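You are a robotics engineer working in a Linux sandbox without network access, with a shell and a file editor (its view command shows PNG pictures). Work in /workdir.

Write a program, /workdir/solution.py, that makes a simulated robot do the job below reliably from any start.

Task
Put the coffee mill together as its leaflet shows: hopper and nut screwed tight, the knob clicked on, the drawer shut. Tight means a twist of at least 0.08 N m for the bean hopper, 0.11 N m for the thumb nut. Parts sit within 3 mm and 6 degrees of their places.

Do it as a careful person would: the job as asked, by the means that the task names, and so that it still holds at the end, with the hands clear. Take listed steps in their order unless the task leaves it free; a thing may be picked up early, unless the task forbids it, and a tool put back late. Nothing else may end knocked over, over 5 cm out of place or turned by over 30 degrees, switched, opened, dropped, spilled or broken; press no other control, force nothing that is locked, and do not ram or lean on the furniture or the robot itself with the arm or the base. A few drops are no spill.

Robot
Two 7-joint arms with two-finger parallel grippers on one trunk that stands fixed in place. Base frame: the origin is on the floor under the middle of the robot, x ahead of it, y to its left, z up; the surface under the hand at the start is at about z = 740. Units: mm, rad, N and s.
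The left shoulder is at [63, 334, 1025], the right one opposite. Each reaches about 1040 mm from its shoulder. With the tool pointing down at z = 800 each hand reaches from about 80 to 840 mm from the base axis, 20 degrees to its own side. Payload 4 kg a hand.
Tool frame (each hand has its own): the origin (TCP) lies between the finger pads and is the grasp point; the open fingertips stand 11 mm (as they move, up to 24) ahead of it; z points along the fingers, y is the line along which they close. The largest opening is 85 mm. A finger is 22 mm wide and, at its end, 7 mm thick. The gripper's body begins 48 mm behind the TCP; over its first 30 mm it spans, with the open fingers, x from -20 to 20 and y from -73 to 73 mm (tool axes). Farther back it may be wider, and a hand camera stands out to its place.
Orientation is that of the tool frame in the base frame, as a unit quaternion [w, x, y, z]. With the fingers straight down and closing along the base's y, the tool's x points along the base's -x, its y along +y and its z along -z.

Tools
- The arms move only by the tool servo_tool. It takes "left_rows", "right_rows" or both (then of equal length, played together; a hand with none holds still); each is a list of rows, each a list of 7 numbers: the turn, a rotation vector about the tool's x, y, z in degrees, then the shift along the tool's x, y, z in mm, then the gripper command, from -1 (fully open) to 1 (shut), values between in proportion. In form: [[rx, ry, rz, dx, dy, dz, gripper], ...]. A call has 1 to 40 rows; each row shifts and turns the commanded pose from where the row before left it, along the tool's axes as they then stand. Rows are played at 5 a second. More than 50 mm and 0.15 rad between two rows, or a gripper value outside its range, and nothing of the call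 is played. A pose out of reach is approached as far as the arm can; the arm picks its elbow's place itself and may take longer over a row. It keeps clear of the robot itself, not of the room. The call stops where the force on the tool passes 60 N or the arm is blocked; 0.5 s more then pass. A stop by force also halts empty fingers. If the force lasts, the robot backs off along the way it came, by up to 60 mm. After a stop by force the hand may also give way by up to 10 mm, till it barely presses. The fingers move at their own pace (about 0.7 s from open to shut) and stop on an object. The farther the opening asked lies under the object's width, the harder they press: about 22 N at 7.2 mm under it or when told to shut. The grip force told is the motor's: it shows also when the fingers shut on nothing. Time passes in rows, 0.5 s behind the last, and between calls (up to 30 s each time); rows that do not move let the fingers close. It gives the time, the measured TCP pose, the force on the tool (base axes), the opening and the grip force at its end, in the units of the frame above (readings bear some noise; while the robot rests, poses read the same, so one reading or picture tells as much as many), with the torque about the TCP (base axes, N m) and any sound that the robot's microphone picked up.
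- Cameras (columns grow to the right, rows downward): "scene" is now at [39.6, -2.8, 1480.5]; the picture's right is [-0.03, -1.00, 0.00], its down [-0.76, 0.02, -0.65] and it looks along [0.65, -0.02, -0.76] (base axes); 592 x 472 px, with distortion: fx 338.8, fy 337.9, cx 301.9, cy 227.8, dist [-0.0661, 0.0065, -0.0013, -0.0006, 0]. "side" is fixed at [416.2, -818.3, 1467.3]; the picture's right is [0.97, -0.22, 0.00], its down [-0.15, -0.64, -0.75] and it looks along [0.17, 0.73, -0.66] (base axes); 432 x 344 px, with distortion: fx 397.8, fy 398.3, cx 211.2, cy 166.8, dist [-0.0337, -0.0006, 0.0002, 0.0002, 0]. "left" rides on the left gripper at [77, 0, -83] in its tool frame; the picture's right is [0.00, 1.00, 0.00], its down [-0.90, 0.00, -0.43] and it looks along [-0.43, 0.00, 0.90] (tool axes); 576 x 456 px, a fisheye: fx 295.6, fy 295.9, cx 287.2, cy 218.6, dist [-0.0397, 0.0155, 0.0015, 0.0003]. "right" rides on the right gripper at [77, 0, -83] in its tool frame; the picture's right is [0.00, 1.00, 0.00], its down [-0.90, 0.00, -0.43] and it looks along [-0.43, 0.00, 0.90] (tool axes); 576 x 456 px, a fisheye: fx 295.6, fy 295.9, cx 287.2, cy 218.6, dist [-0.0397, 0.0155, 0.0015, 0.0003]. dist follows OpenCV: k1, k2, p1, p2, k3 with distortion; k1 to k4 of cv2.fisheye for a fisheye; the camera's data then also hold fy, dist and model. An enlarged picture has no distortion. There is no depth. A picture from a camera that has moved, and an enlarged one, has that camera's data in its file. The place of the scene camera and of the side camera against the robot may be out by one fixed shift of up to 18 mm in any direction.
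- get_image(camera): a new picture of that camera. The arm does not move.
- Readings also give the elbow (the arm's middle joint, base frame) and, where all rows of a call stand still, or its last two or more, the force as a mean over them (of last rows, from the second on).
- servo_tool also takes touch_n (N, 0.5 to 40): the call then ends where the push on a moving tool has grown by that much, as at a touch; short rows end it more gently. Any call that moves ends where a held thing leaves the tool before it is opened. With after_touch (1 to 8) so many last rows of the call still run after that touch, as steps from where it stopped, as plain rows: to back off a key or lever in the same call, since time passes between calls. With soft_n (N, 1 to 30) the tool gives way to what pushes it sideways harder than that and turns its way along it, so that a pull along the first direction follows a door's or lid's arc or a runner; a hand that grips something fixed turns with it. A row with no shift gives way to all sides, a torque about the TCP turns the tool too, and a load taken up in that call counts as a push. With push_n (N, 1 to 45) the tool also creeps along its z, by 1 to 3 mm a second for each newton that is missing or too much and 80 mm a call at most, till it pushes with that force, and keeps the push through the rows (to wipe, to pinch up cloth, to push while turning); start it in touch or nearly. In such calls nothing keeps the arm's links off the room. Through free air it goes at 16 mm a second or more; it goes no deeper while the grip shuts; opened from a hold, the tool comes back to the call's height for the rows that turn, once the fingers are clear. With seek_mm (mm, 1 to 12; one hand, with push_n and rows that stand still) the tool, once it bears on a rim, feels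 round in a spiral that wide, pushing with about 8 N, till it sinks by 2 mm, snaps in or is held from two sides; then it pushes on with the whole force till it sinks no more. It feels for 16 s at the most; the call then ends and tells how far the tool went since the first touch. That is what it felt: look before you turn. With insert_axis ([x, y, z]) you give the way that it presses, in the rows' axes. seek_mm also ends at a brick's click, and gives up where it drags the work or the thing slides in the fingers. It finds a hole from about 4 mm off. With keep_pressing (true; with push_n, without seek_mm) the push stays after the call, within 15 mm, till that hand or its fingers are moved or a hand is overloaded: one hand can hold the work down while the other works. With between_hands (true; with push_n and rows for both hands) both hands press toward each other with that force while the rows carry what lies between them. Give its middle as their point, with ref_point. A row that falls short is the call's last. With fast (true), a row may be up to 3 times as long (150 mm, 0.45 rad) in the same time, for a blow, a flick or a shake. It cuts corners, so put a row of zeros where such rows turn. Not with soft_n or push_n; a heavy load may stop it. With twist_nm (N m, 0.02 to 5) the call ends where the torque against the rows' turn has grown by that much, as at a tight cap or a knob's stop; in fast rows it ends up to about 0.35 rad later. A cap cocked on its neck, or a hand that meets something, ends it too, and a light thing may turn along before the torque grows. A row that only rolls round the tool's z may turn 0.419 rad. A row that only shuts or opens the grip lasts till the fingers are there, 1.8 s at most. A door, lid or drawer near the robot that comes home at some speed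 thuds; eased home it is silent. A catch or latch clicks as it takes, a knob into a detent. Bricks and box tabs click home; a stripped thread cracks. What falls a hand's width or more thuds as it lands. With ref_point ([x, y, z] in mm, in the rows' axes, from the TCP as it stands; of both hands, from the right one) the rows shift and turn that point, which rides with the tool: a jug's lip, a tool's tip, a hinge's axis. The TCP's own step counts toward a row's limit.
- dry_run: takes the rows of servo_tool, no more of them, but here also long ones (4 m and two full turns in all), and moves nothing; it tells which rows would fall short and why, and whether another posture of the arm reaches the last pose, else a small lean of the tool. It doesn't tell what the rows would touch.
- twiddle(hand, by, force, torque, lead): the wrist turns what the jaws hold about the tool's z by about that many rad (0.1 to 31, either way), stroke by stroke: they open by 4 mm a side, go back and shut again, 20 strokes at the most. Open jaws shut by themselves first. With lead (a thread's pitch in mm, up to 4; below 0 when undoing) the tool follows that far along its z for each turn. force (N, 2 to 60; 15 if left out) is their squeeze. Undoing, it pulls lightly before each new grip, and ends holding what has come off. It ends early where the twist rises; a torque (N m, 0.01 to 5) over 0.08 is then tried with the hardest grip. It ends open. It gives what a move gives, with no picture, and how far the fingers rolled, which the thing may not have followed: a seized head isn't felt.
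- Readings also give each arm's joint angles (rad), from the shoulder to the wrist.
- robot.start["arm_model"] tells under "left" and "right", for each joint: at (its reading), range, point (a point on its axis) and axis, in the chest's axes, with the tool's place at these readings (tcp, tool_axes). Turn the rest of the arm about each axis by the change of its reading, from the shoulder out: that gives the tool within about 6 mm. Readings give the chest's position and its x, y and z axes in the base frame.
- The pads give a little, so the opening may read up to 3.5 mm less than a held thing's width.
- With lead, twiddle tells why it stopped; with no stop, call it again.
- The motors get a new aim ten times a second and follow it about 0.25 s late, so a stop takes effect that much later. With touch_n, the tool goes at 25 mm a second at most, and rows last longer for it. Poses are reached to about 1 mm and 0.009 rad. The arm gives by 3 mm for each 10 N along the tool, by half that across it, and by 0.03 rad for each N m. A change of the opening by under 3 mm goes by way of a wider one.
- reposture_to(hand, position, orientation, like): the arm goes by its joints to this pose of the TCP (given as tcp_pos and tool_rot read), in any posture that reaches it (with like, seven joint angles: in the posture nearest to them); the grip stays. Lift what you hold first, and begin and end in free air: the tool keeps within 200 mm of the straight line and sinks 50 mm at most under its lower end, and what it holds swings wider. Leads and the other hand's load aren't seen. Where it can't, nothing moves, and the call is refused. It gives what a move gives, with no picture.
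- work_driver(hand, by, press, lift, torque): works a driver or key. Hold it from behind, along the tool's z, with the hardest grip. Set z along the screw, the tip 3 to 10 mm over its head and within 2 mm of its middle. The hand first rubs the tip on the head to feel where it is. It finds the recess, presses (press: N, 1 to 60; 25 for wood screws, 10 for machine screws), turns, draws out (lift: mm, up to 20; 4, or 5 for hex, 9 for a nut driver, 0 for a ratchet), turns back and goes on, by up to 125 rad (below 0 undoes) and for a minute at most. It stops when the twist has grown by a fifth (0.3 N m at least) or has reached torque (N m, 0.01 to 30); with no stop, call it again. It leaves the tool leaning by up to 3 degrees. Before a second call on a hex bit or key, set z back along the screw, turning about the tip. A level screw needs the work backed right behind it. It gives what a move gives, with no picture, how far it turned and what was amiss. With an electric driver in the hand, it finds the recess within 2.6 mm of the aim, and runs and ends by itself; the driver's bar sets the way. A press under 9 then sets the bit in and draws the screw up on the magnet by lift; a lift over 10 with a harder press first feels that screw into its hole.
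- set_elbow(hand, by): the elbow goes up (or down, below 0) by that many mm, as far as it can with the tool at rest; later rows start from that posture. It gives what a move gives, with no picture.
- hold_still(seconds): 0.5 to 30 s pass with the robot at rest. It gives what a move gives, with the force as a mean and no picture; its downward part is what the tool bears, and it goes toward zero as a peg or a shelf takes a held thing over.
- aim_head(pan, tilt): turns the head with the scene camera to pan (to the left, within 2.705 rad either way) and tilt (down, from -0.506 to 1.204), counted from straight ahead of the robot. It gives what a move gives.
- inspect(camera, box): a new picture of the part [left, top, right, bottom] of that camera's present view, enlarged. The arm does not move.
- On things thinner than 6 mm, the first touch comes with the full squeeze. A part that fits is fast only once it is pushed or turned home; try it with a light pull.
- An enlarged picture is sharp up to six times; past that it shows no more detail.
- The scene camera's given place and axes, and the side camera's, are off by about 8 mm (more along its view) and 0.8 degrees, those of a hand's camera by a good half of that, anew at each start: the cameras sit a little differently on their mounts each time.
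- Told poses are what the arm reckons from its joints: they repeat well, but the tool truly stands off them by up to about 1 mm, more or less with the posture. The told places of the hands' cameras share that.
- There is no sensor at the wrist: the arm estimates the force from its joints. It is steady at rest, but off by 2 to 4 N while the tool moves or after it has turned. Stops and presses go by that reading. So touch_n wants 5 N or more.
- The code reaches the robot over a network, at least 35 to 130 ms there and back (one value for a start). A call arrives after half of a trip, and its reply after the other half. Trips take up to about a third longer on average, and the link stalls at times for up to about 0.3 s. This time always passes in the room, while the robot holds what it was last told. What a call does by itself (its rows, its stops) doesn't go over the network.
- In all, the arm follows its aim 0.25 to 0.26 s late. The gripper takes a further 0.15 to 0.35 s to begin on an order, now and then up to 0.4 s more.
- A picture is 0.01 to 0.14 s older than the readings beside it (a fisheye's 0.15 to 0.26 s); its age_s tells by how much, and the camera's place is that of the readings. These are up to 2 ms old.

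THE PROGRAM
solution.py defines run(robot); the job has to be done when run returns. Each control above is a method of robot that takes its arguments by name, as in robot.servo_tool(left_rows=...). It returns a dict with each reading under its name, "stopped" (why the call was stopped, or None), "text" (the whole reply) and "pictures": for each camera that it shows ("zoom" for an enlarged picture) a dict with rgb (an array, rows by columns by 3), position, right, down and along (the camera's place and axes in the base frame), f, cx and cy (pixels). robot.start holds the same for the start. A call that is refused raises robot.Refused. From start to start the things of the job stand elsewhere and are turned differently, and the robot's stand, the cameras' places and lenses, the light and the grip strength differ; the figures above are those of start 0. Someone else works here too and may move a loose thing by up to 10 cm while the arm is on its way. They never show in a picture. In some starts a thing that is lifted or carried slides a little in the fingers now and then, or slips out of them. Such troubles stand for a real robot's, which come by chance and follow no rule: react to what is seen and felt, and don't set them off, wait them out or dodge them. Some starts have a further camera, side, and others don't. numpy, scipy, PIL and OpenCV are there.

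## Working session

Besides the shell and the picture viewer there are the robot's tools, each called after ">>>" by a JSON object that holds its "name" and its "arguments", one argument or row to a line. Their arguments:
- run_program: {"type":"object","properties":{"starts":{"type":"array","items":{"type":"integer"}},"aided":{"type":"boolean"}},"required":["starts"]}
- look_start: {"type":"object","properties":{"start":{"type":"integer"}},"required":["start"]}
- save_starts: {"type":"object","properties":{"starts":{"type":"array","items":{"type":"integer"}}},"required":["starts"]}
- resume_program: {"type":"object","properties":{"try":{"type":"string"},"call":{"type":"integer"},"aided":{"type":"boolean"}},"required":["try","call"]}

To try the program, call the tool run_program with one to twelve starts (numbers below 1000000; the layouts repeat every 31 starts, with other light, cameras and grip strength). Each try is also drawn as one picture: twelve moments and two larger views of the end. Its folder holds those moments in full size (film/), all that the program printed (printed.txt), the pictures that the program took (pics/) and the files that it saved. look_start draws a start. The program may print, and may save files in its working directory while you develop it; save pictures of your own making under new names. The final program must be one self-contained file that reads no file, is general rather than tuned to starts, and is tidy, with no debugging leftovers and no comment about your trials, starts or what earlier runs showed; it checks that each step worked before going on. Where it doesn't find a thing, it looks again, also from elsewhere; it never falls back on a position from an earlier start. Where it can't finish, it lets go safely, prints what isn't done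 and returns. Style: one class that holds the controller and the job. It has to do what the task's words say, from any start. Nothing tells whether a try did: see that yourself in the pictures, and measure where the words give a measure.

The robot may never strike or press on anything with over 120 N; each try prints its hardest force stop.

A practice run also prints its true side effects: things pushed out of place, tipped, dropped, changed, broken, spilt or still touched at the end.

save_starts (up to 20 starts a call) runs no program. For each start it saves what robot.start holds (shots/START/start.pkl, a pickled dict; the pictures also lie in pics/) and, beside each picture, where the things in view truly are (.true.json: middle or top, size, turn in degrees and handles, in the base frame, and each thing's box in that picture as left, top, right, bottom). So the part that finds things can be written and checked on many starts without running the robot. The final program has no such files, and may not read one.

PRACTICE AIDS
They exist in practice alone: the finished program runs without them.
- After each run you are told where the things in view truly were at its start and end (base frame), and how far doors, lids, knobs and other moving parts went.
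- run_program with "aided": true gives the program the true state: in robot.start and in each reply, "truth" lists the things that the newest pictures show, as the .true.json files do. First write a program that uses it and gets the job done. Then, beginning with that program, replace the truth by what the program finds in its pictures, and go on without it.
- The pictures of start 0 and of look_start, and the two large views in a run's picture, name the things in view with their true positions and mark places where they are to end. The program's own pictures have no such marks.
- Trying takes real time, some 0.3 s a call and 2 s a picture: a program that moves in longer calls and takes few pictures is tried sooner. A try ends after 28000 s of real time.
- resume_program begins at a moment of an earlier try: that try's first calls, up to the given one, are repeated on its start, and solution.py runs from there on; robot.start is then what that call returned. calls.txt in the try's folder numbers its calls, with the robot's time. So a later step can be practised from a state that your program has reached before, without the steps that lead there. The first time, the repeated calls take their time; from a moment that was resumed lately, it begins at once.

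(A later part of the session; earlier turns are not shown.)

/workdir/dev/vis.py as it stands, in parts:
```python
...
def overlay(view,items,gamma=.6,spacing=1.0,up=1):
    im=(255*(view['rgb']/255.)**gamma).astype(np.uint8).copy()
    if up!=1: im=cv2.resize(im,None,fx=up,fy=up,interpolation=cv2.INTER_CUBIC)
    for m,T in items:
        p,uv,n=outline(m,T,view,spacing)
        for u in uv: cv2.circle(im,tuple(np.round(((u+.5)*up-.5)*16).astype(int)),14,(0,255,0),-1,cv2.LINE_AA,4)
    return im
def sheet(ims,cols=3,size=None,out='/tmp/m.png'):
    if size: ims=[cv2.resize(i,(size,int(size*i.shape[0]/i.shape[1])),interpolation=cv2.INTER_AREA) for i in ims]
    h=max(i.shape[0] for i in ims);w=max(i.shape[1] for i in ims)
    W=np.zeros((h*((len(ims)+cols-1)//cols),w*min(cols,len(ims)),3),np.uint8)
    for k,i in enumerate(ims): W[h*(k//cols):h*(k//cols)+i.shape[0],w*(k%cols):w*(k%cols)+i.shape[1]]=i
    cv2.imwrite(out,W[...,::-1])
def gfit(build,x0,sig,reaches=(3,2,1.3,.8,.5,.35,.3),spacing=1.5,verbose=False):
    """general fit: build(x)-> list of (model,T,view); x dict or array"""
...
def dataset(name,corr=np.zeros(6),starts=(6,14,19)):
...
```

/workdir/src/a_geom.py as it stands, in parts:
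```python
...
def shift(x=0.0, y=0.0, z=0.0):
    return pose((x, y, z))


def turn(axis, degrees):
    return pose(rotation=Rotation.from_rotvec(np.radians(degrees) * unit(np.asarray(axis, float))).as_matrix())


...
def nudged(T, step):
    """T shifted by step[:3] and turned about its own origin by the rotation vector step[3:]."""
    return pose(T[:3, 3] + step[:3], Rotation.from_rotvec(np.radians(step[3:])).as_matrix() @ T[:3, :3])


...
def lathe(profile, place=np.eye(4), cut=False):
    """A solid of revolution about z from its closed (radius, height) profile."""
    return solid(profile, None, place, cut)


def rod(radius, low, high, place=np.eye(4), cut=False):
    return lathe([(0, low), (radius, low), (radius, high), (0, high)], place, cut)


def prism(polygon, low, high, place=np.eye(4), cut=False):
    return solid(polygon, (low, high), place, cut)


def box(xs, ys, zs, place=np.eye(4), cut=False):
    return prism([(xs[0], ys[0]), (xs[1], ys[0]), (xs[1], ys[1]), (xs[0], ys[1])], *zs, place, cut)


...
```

View /tmp/m.png

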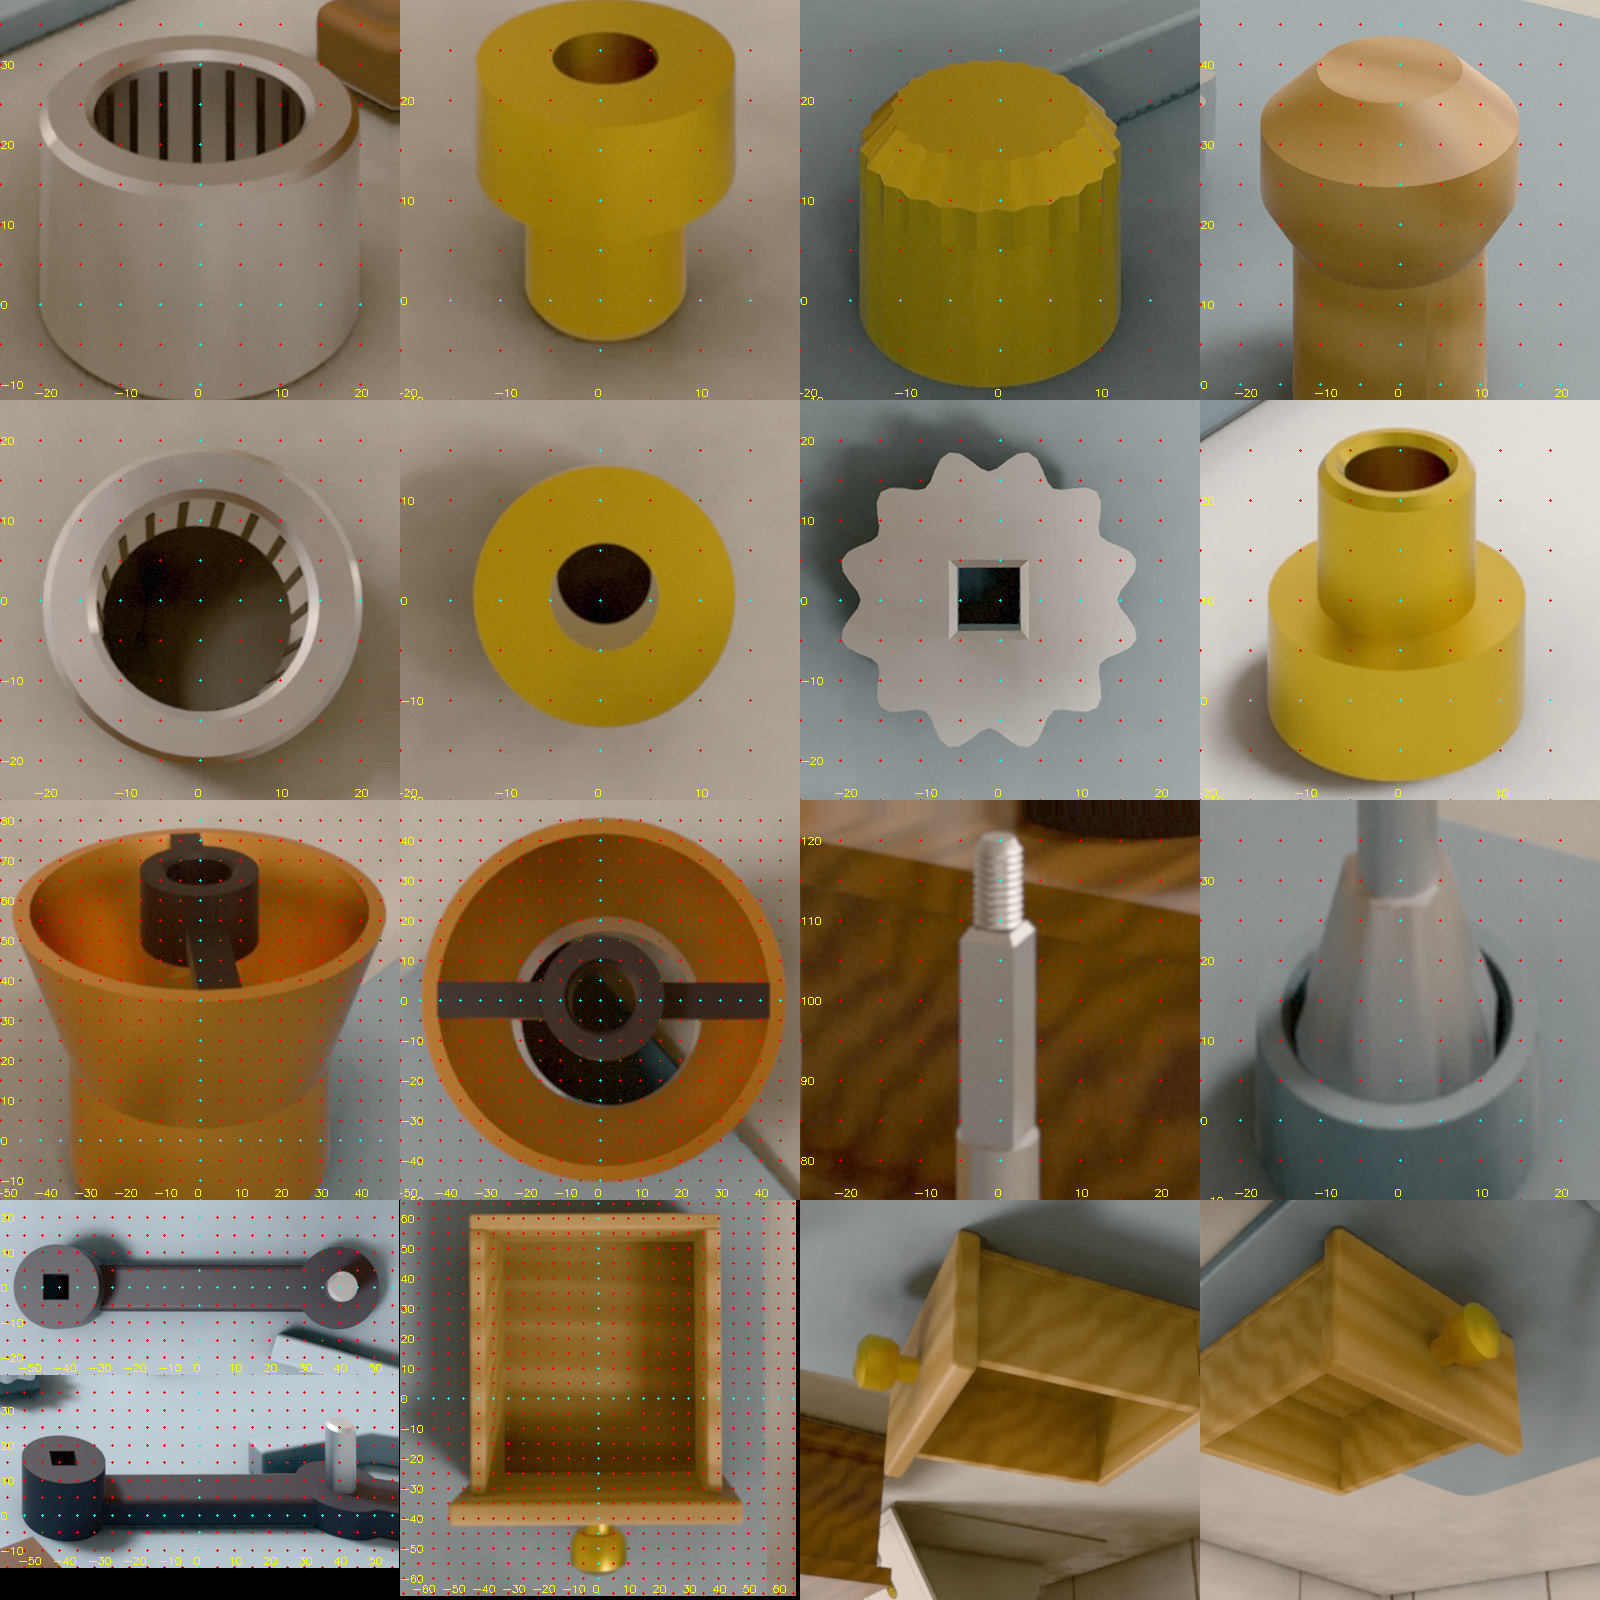

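```bash
cd /workdir; cat > dev/dims.py <<'E'
exec(open('/workdir/dev/vis.py').read())
corr=pickle.load(open('dev/corr.pkl','rb'));ims=[]
def ring(ro,ri,c,c2,h): return [lathe([(ri+c2,0),(ro-c,0),(ro,c),(ro,h-c),(ro-c,h),(ri+c2,h),(ri,h-c2),(ri,c2)])]
def bush(rf,rs,rb,z1,h,c): return [lathe([(rb+c,0),(rs-c,0),(rs,c),(rs,z1),(rf,z1),(rf,h),(rb,h),(rb,c)])]
def nut(r,z1,rt,h): return [lathe([(0,12),(3,12),(3,0),(r,0),(r,z1),(rt,h),(0,h)])]
def knob(rs,z1,rh,z2,z3,rt,h): return [lathe([(0,19),(3.7,19),(3.7,0),(rs,0),(rs,z1),(rh,z2),(rh,z3),(rt,h),(0,h)])]
def setter(r0,r1,da,h,s,s2):
    P=[(r*np.cos(np.radians(a+d)),r*np.sin(np.radians(a+d))) for a in range(0,360,30) for r,d in((r0,0),(r1,15-da),(r1,15+da))]
    return [prism(P,0,h),box((-s,s),(-s,s),(0,h),cut=True),box((-s2,s2),(-s2,s2),(h-.01,h),cut=True)]
def hopper(rn,z1,ro,z2,ri,rh,h,rb,zh,w,zb,rf,zf):
    return [lathe([(27.3,0),(rn,0),(rn,z1),(ro,z2),(ri,z2),(rn-3,zf),(rf,zf),(rf,12),(27.3,12)]),lathe([(rb,zh),(rh,zh),(rh,h),(rb,h)]),box((14,42),(-w,w),(zb-7,zb)),box((-42,-14),(-w,w),(zb-7,zb))]
def spindle(r0,z0,r1,z1,rs,z2,s,z3,rt,h):
    return [lathe([(0,0),(r0,0),(r0,z0),(r1,z1),(rs,z1),(rs,z2),(0,z2)]),box((-s,s),(-s,s),(z2,z3)),lathe([(0,z3),(rt,z3),(rt,h-1),(rt-1,h),(0,h)])]
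def crank(r,h,w,ha,r2,h2,rp,hp,L,s):
    return [rod(r,0,h),box((-s,s),(-s,s),(0,h),cut=True),box((10,70),(-w,w),(0,ha)),rod(r2,0,h2,shift(L)),lathe([(0,h2),(rp,h2),(rp,hp-.8),(rp-.8,hp),(0,hp)],shift(L))]
def drawer(w,yb,h,t,fw,y0,y1,fh,zk,rk,yk0,yk1):
    return [box((-w,w),(y1,yb),(0,h)),box((-w+t,w-t),(y1,yb-t),(5,h),cut=True),box((-fw,fw),(y0,y1),(0,fh)),
            lathe([(0,-y0),(4,-y0),(4,yk0-2),(rk,yk0),(rk,yk1),(6,62),(0,62)],shift(z=zk)@turn(X,90))]
P={'burr ring':(ring,[19.7,13.3,1,1,24],12),'bearing bush':(bush,[12.7,7.8,5.3,12.5,23,1],11.5),'thumb nut':(nut,[12.8,16,9.7,19],9.5),
'crank knob':(knob,[12,19,16,26,33,9,40],20),'grind setter':(setter,[16,19,3,10,4,5],5),'bean hopper':(hopper,[31.5,22,45,56,41.5,14.3,67,8,49,4.5,57,22,22],33.5),
'burr spindle':(spindle,[13,6,6,30,5,83,3.8,109,3,120],60),'crank':(crank,[12,15,7,8,12,8,3.5,26,80,4],13),'grounds drawer':(drawer,[41,62,44,5,48,-40,-32,52,26,9,52,59],26)}
for n in sys.argv[1:] or P:
    fn,d0,hc=P[n];fn=lru_cache(None)(fn);S=[d for d in dataset(n,corr) if d[2]['tilt'] in(0,180)];k=len(d0)
    def build(x):
        o=[]
        for i,(s,h,t,V) in enumerate(S):
            p=x[k+3+4*i:k+7+4*i];T=shift(*(t['centre']+p[:3]))@turn(Z,t['yaw']+p[3])@turn(X,t['tilt'])@shift(-40*(n=='crank'),0,-hc)
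            o+=[(fn(*x[:k]),T,dict(v,eye=v['tool']@nudged(v['mount'],np.r_[x[k:k+3],0,0,0]))) for v in V[:7]]
        return o
    big=n in('bean hopper','grounds drawer')
    x,sd,sh=gfit(build,d0+[0]*(3+4*len(S)),[2 if big else 1]*k+[.5,.2,1]+[1,1,.5,.7]*len(S),reaches=(2,2,1.3,1,.7,.5,.35,.3)if big else(1.5,1,.7,.5,.35,.25,.2),spacing=3 if big else 1.3)
    print(n,round(sh,2),'dims',x[:k],'cam',x[k:k+3],'\n    sd',sd[:k+3],'\n    poses',x[k+3:].reshape(-1,4).round(1).tolist())
    B=build(x);ims+=[overlay(v,[(m,T)],spacing=2 if big else .8) for m,T,v in (B[0],B[3])]
sheet(ims,5,380)
E
time python3 dev/dims.py
```

```text
burr ring 0.55 dims [20.08 13.32  0.    0.01 22.63] cam [ 0.47 -0.19 -1.35] 
    sd [0.04 0.03 0.02 0.02 0.05 0.11 0.01 0.35] 
    poses [[0.5, -1.0, 1.2, 0.0], [0.0, 0.5, 1.7, -0.0], [0.6, 0.6, 1.4, 0.0]]
bearing bush 0.51 dims [12.95  7.95  5.21 12.89 23.08  0.87] cam [ 0.15 -0.15  0.34] 
    sd [0.04 0.04 0.03 0.07 0.09 0.03 0.17 0.02 0.52] 
    poses [[-0.1, -0.7, -0.2, -0.0], [0.7, 0.5, 0.0, 0.0], [0.3, -0.1, 0.0, -0.0]]
thumb nut 0.56 dims [12.85 16.21  9.75 19.19] cam [ 0.06 -0.21  0.47] 
    sd [0.05 0.1  0.04 0.1  0.21 0.02 0.66] 
    poses [[0.1, -0.1, 0.6, 0.0], [0.9, 0.2, 0.6, 0.0], [-0.2, 1.1, -0.1, -0.0]]
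crank knob 0.57 dims [11.95 19.94 15.96 25.78 33.87  8.99 39.92] cam [ 0.23 -0.26  1.15] 
    sd [0.05 0.1  0.06 0.12 0.13 0.04 0.15 0.22 0.02 0.65] 
    poses [[-0.2, -0.1, -0.3, -0.0], [0.8, 0.3, -0.1, 0.0], [0.4, 1.2, -0.7, -0.0]]
grind setter 0.49 dims [16.03 19.13  0.7  10.11  3.93  4.95] cam [ 0.33 -0.2   0.58] 
    sd [0.06 0.06 0.07 0.06 0.03 0.02 0.19 0.01 0.56] 
    poses [[-0.1, -0.5, -0.3, 0.1], [0.3, 0.7, -0.0, 0.4], [0.1, 1.7, -0.9, 0.2]]
bean hopper 0.63 dims [31.72 23.79 45.72 60.17 41.78 14.99 67.24  9.36 50.46  4.48 60.24 21.77 21.3 ] cam [ 0.15 -0.07 -0.22] 
    sd [0.12 0.3  0.13 0.22 0.12 0.06 0.24 0.08 0.27 0.05 0.24 0.12 0.36 0.21 0.03 0.65] 
    poses [[0.3, 0.8, 0.8, -0.2]]
burr spindle 0.38 dims [ 13.02   8.43   6.89  31.65   4.97  83.64   3.52 109.54   2.99 120.19] cam [-0.02 -0.1  -0.23] 
    sd [0.04 0.18 0.04 0.17 0.02 0.2  0.02 0.24 0.03 0.25 0.14 0.01 0.46] 
    poses [[0.0, -1.1, 0.4, 0.2], [0.4, 0.3, 0.4, 0.2], [-0.0, 0.5, 0.7, 0.1]]
crank 0.5 dims [11.9  15.12  6.73  6.34 11.82  7.55  4.08 25.33 79.2   3.41] cam [ 0.63 -0.13  0.04] 
    sd [0.04 0.1  0.03 0.09 0.05 0.1  0.04 0.13 0.21 0.05 0.2  0.02 0.63] 
    poses [[1.0, 0.3, 0.6, -0.1]]
grounds drawer 0.46 dims [ 41.68  61.47  44.29   4.88  46.49 -40.3  -32.33  51.71  28.26   9.63  50.66  59.42] cam [ 0.08 -0.13 -0.29] 
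    sd [0.11 0.32 0.13 0.04 0.13 0.12 0.13 0.15 0.15 0.08 0.14 0.15 0.2  0.02 0.64] 
    poses [[-0.2, -0.5, 0.2, -0.2], [0.5, 1.1, 0.7, 0.1], [0.0, 0.8, 0.4, 0.4]]
real	0m28.923s
user	0m33.977s
sys	0m0.500s
```

View /tmp/m.png

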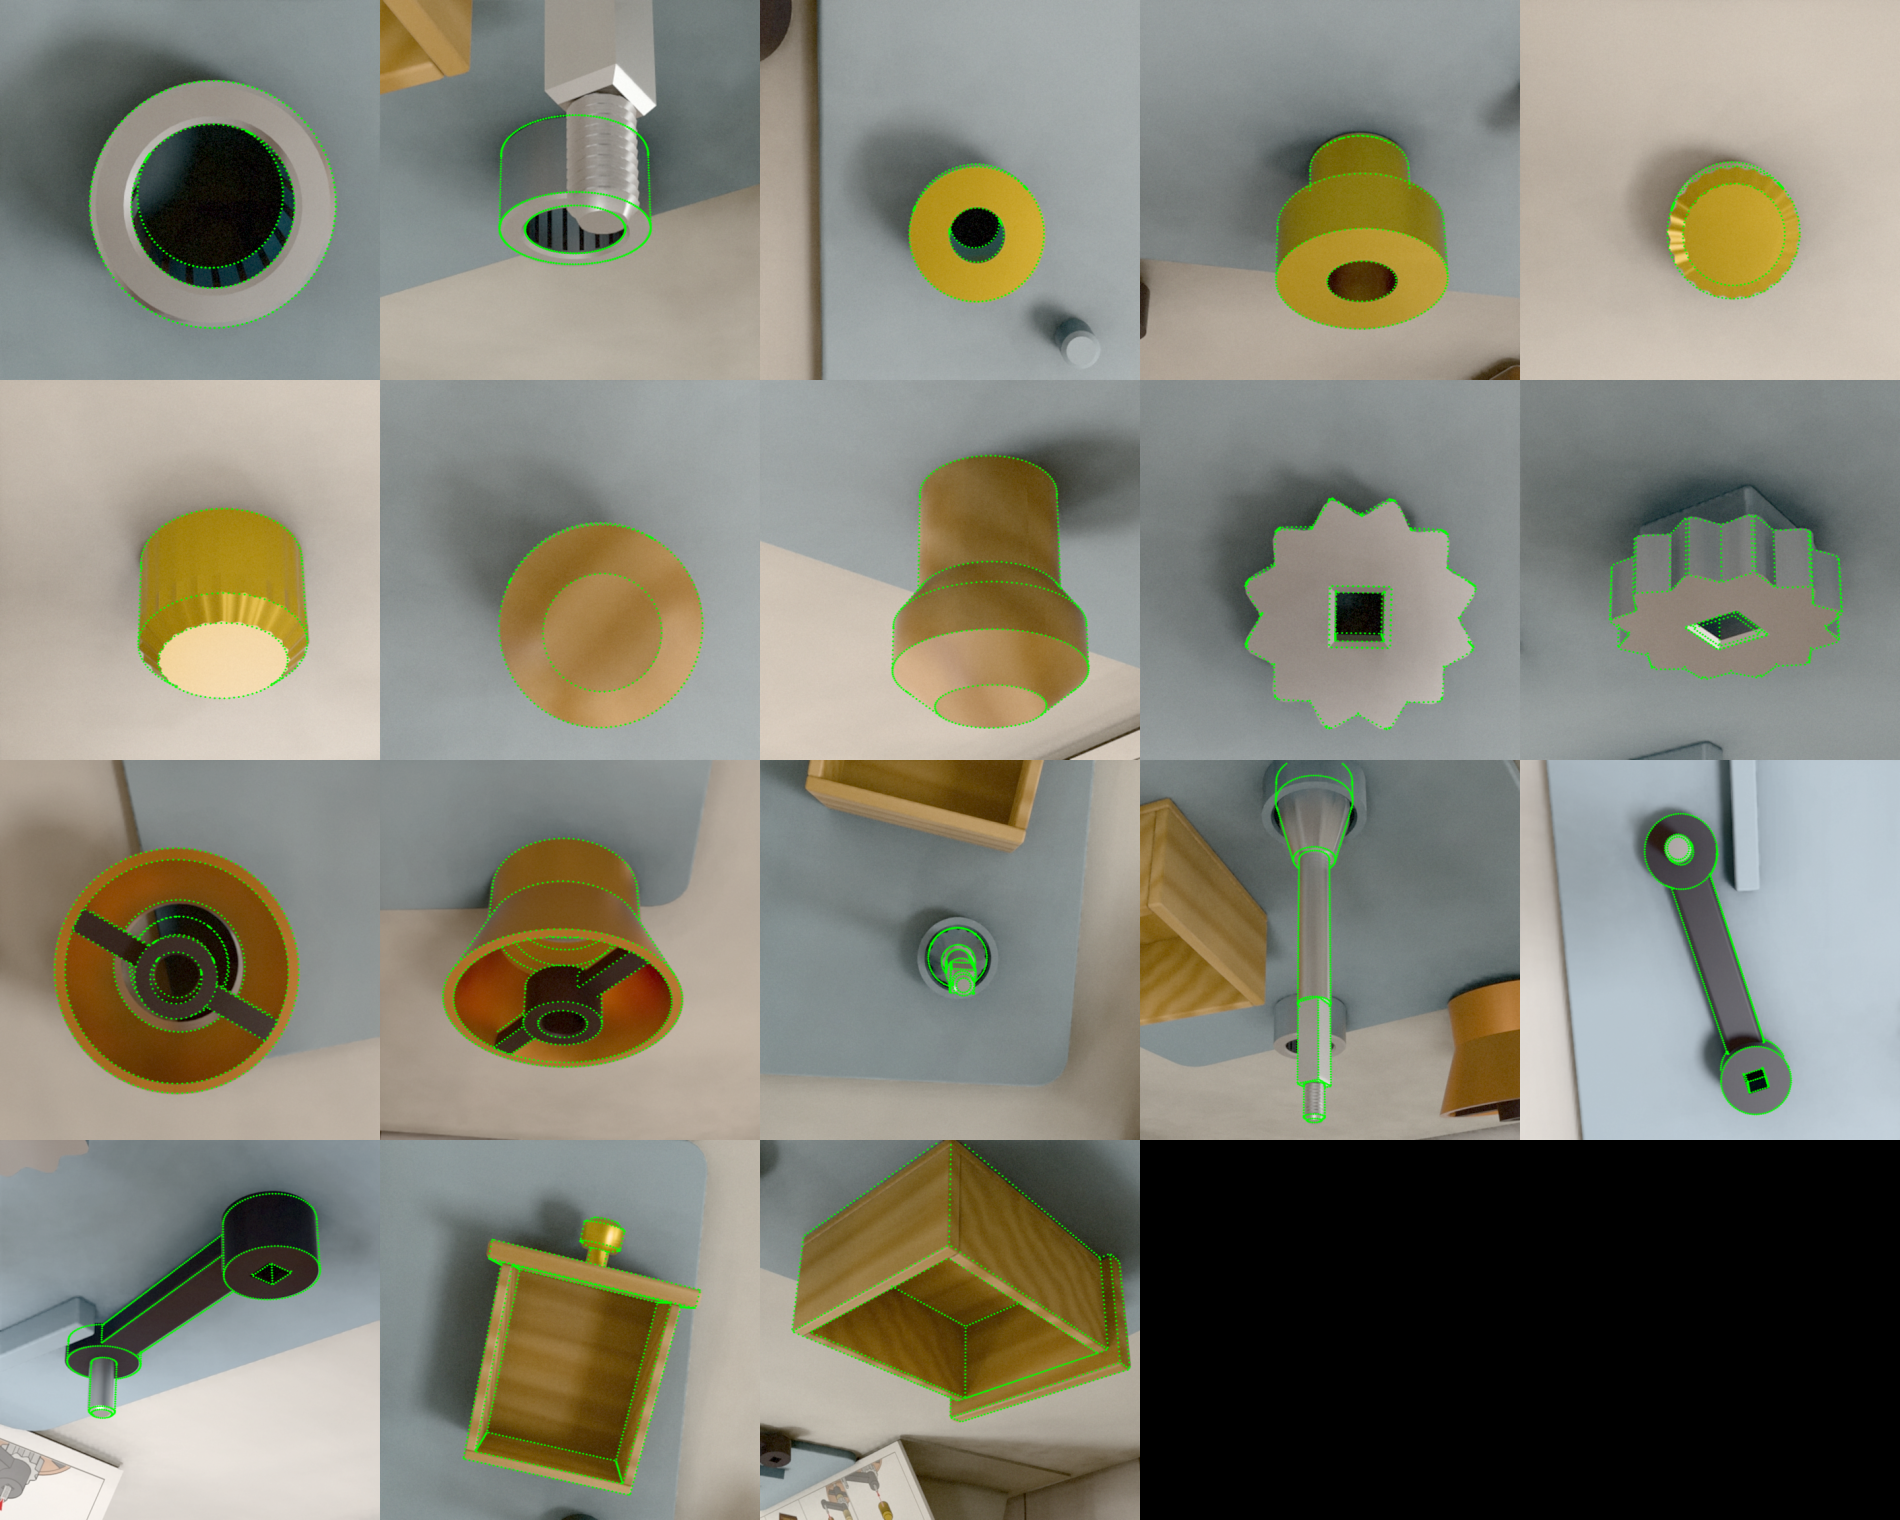

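```bash
cd /workdir; ls; ls src dev runs; cat src/a_geom.py
```

```text
dev
pics
runs
shots
solution.py
src
start0
tr.py
dev:
ba.pkl
ba.py
build.sh
corr.pkl
dims.py
e1.py
e2.py
e3.py
e4.py
e5.py
lib0.py
mont.py
vis.py

runs:
002_start0
003_start0
004_start0
005_start11
005_start14
005_start6
006_start9
007_start14
008_start14
008_start19
008_start6

src:
a_geom.py
c_arm.py
e_ctl.py
import numpy as np
import cv2
from scipy.spatial.transform import Rotation

# ---------------------------------------------------------------- poses (4 x 4; mm and degrees)

X, Y, Z = np.eye(3)


def unit(v):
    return v / np.maximum(np.linalg.norm(v, axis=-1, keepdims=True), 1e-9)


def pose(position=(0, 0, 0), rotation=np.eye(3)):
    T = np.eye(4)
    T[:3, :3], T[:3, 3] = rotation, position
    return T


def shift(x=0.0, y=0.0, z=0.0):
    return pose((x, y, z))


def turn(axis, degrees):
    return pose(rotation=Rotation.from_rotvec(np.radians(degrees) * unit(np.asarray(axis, float))).as_matrix())


def inv(T):
    return pose(-T[:3, :3].T @ T[:3, 3], T[:3, :3].T)


def apply(T, points):
    return np.asarray(points, float) @ T[:3, :3].T + T[:3, 3]


def rotvec(T):
    return np.degrees(Rotation.from_matrix(T[:3, :3]).as_rotvec())


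def angle_between(a, b):
    return np.degrees(np.arctan2(np.linalg.norm(np.cross(a, b)), np.dot(a, b)))


def swing(a, b):
    """The shortest turn that takes direction a to direction b."""
    axis = np.cross(a, b)
    return turn(axis if np.linalg.norm(axis) > 1e-9 else np.cross(a, a[[1, 2, 0]] + X), angle_between(a, b))


def nudged(T, step):
    """T shifted by step[:3] and turned about its own origin by the rotation vector step[3:]."""
    return pose(T[:3, 3] + step[:3], Rotation.from_rotvec(np.radians(step[3:])).as_matrix() @ T[:3, :3])


def heading(v):
    return np.degrees(np.arctan2(v[1], v[0]))


def wrap(degrees, period=360.0):
    return (degrees + period / 2) % period - period / 2


def tilt(T):
    return angle_between(T[:3, 2], Z)


def levelled(T):
    return pose(T[:3, 3], (swing(T[:3, 2], Z) @ T)[:3, :3])


DOWN = turn(Y, 180)


def tool_pose(position, yaw, lean=0.0, toward=0.0):
    """Fingers down, camera on the robot's side at yaw 0; the fingers lean by `lean` toward a heading."""
    return pose(position) @ turn(turn(Z, toward)[:3, 1], -lean) @ turn(Z, yaw) @ DOWN


# ---------------------------------------------------------------- solids and their visible edges

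CELL = 0.2


def solid(polygon, heights, place, cut):
    polygon = np.asarray(polygon, float)
    filled = np.where((polygon[:, :1] == 0) & (heights is None), polygon - [1, 0], polygon)
    corner = filled.min(0) - 1
    mask = np.zeros(np.ceil((filled.max(0) + 1 - corner) / CELL).astype(int)[::-1], np.uint8)
    cv2.fillPoly(mask, [np.round((filled - corner) / CELL * 16).astype(np.int32)], 1, shift=4)
    mask = (cv2.dilate if cut else cv2.erode)(mask, np.ones((3, 3), np.uint8))
    return dict(polygon=polygon, heights=heights, place=place, back=inv(place), cut=cut, mask=mask > 0, corner=corner)


def lathe(profile, place=np.eye(4), cut=False):
    """A solid of revolution about z from its closed (radius, height) profile."""
    return solid(profile, None, place, cut)


def rod(radius, low, high, place=np.eye(4), cut=False):
    return lathe([(0, low), (radius, low), (radius, high), (0, high)], place, cut)


def prism(polygon, low, high, place=np.eye(4), cut=False):
    return solid(polygon, (low, high), place, cut)


def box(xs, ys, zs, place=np.eye(4), cut=False):
    return prism([(xs[0], ys[0]), (xs[1], ys[0]), (xs[1], ys[1]), (xs[0], ys[1])], *zs, place, cut)


def inside(model, points):
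    """Which of the points (in the model's frame) lie within it; cuts take away from the solids before them."""
    result = np.zeros(points.shape[:-1], bool)
    for s in model:
        q = apply(s['back'], points)
        u, v = (np.hypot(q[..., 0], q[..., 1]), q[..., 2]) if s['heights'] is None else (q[..., 0], q[..., 1])
        rows, cols = s['mask'].shape
        hit = s['mask'][np.clip((v - s['corner'][1]) / CELL + 0.5, 0, rows - 1).astype(int),
                        np.clip((u - s['corner'][0]) / CELL + 0.5, 0, cols - 1).astype(int)]
        if s['heights'] is not None:
            margin = -CELL if s['cut'] else CELL
            hit &= (q[..., 2] > s['heights'][0] + margin) & (q[..., 2] < s['heights'][1] - margin)
        result = result & ~hit if s['cut'] else result | hit
    return result


def edges(model, eye, spacing):
    """Points on the model's creases and on its contours as seen from the eye, with their tangents."""
    points, tangents = [], []

    def add(s, p, t):
        points.append(apply(s['place'], p))
        tangents.append(np.broadcast_to(t, p.shape) @ s['place'][:3, :3].T)

    def line(s, a, b):
        n = int(np.linalg.norm(np.subtract(b, a)) / spacing + 0.37)
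        if n:
            add(s, a + np.outer((np.arange(n) + 0.5) / n, np.subtract(b, a)), unit(np.subtract(b, a)))

    for s in model:
        polygon = s['polygon']
        e = apply(s['back'], eye)
        for a, b in zip(polygon, np.roll(polygon, -1, 0)):
            if s['heights'] is not None:
                for z in s['heights']:
                    line(s, (*a, z), (*b, z))
                line(s, (*a, s['heights'][0]), (*a, s['heights'][1]))
                continue
            if a[0] > 0:
                t = np.linspace(0, 2 * np.pi, int(2 * np.pi * a[0] / spacing) + 4, endpoint=False)
                add(s, np.c_[a[0] * np.cos(t), a[0] * np.sin(t), 0 * t + a[1]], np.c_[-np.sin(t), np.cos(t), 0 * t])
            if abs(b[1] - a[1]) > 0.5 and max(a[0], b[0]) > 0:
                c = (a[0] + (b[0] - a[0]) * (e[2] - a[1]) / (b[1] - a[1])) / (np.hypot(e[0], e[1]) + 1e-9)
                for t in np.arctan2(e[1], e[0]) + np.array([-1, 1]) * np.arccos(c) if abs(c) < 1 else ():
                    line(s, *[(r * np.cos(t), r * np.sin(t), z) for r, z in (a, b)])
    return np.vstack(points), np.vstack(tangents)


SIGHT_STEPS = np.r_[0.5, 1, 1.6, 2.3, 3:20:1.5, 20:60:2.5, 60:170:5]


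def unhidden(model, points, eye):
    sight = points[:, None] + unit(eye - points)[:, None] * SIGHT_STEPS[:, None]
    return ~inside(model, sight).any(1)


# ---------------------------------------------------------------- pictures

def pixels(view, points):
    q = apply(inv(view['eye']), points)
    depth = np.maximum(q[..., 2:], 1.0)
    return q[..., :2] / depth * view['f'] + view['centre']


def rays(view, uv):
    q = (np.asarray(uv, float) - view['centre']) / view['f']
    return np.concatenate([q, np.ones_like(q[..., :1])], -1) @ view['eye'][:3, :3].T


def on_level(view, uv, z):
    d, eye = rays(view, uv), view['eye'][:3, 3]
    return eye + d * (z - eye[2]) / np.minimum(d[..., 2:], -1e-6)


def sample(image, uv):
    uv = np.asarray(uv, np.float32)
    flat = uv.reshape(1, -1, 2) if uv.ndim == 2 else uv.reshape(uv.shape[0], -1, 2)
    values = cv2.remap(image, flat, None, cv2.INTER_LINEAR, borderMode=cv2.BORDER_REPLICATE)
    return values.reshape(uv.shape[:-1] + image.shape[2:])


def smoothed(view, blur):
    """The picture's logarithm, in which an edge is as strong in shade as in light."""
    if blur not in view['cache']:
        view['cache'][blur] = np.log(cv2.GaussianBlur(view['rgb'].astype(np.float32), (0, 0), blur) + 14)
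    return view['cache'][blur]


def outline(model, T, view, spacing, screens=()):
    """The edge points of a model at T that the view shows: their places, pixels and pixel normals."""
    eye = view['eye'][:3, 3]
    own_eye = apply(inv(T), eye)
    p, t = edges(model, own_eye, spacing)
    seen = unhidden(model, p, own_eye)
    p, t = apply(T, p[seen]), t[seen] @ T[:3, :3].T
    uv = pixels(view, p)
    seen = (uv > 4).all(1) & (uv < np.array(view['rgb'].shape[1::-1]) - 5).all(1)
    for other, place in [*screens, *view['screens']]:
        seen[seen] = unhidden(other, apply(inv(place), p[seen]), apply(inv(place), eye))
    p, t, uv = p[seen], t[seen], uv[seen]
    along = unit(pixels(view, p + 0.1 * t) - uv)
    return p, uv, np.c_[-along[:, 1], along[:, 0]]


def edge_offsets(view, p, uv, normal, reach):
    """For each edge point, how far (mm) along its normal the picture's edge lies, and how plain that edge is."""
    scale = view['f'] / apply(inv(view['eye']), p)[:, 2]
    step = max(reach * np.median(scale) / 5, 0.7)
    image = smoothed(view, 1 if step < 1.5 else 2 if step < 3 else 3)
    k = np.arange(-13, 14)
    line = uv[:, None] + normal[:, None] * (k * step)[:, None]
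    aside = np.c_[normal[:, 1], -normal[:, 0]][:, None] * max(2.0, step)
    profile = (sample(image, line) + sample(image, line + aside) + sample(image, line - aside)) / 3
    slope = np.linalg.norm(profile[:, 2:] - profile[:, :-2], axis=2) * max(1.0, 1.5 / step)
    before, here, after = slope[:, :-2], slope[:, 1:-1], slope[:, 2:]
    plain = here ** 2 / (here ** 2 + 0.08 ** 2)
    merit = plain * here ** 0.25 * np.exp(-0.5 * (k[2:-2] / 5) ** 2) * (here >= before) * (here >= after)
    best = np.arange(len(p)), merit.argmax(1)
    fine = 0.5 * (after[best] - before[best]) / np.maximum(2 * here[best] - before[best] - after[best], 1e-6)
    return (k[2:-2][best[1]] + np.clip(fine, -0.5, 0.5)) * step / scale, plain[best] * (merit[best] > 0), scale


def fit(model, T, views, slack, reaches=(3, 2, 1.3, 0.8, 0.5, 0.35), spacing=1.5, screens=()):
    """Moves a model from T till its edges lie on those of the pictures.

    slack: how far T may be off (three shifts, three turns). Gives the pose and the share of edges found.
    """
    start, stiffness, share = T, 1 / np.square(np.maximum(slack, 1e-3)), 0.0
    for reach in reaches:
        rates, offsets, weights = [], [], []
        for view in views:
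            p, uv, normal = outline(model, T, view, spacing, screens)
            if len(p) < 5:
                continue
            offset, plain, scale = edge_offsets(view, p, uv, normal, reach)
            push = np.stack([((pixels(view, p + 0.01 * a) - uv) * normal).sum(1) / scale / 0.01 for a in (X, Y, Z)], 1)
            rates.append(np.c_[push, np.radians(np.cross(p - T[:3, 3], push))])
            offsets.append(offset)
            weights.append(plain)
        if not rates:
            return start, 0.0
        J, offset, plain = np.vstack(rates), np.concatenate(offsets), np.concatenate(weights)
        gone = np.r_[T[:3, 3] - start[:3, 3], rotvec(T @ inv(start))]
        step, miss = np.zeros(6), offset
        for _ in range(6):
            w = plain / (1 + (miss / (0.6 * reach)) ** 2) ** 2 * min(1.0, 60 / len(J)) / reach ** 2
            step = np.linalg.solve(J.T * w @ J + np.diag(stiffness), J.T * w @ offset - stiffness * gone)
            miss = offset - J @ step
        T = nudged(T, step)
        share = float(np.mean(plain * np.exp(-0.5 * (miss / (0.7 * reach)) ** 2)))
    return T, share


def edge_field(view, scale, tolerance):
    """Edge strength and doubled direction at each pixel, spread over `tolerance` mm (scale: pixels a mm)."""
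    key = round(np.log(scale * tolerance) * 3)
    if ('field', key) not in view['cache']:
        spread = np.exp(key / 3)
        blur = 1 if spread < 3 else 2 if spread < 8 else 3
        gy, gx = np.gradient(smoothed(view, blur), axis=(0, 1))
        xx, yy, xy = (gx * gx).sum(2), (gy * gy).sum(2), (gx * gy).sum(2)
        field = np.dstack([xx - yy, 2 * xy]) / (xx + yy + (0.035 / np.sqrt(blur)) ** 2)[..., None]
        view['cache']['field', key] = cv2.GaussianBlur(field, (0, 0), spread) * max(1.0, spread / blur / 1.5)
    return view['cache']['field', key]


def edge_merits(model, T, views, shifts, tolerance, spacing, screens=()):
    """How well the model's edges match the pictures' when it is moved from T by each of the shifts."""
    total, count = np.zeros(len(shifts)), 0
    for view in views:
        p, uv, normal = outline(model, T, view, spacing, screens)
        if len(p):
            field = edge_field(view, view['f'] / apply(inv(view['eye']), p.mean(0))[2], tolerance)
            doubled = np.c_[normal[:, 0] ** 2 - normal[:, 1] ** 2, 2 * normal[:, 0] * normal[:, 1]]
            total += (sample(field, pixels(view, p + shifts[:, None])) * doubled).sum((1, 2))
            count += len(p)
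    return total / max(count, 25)


def grid(step, *reaches):
    axes = [np.arange(-int(r / step), int(r / step) + 1) * float(step) for r in reaches]
    return np.stack(np.meshgrid(*axes, indexing='ij'), -1).reshape(-1, len(reaches))
```

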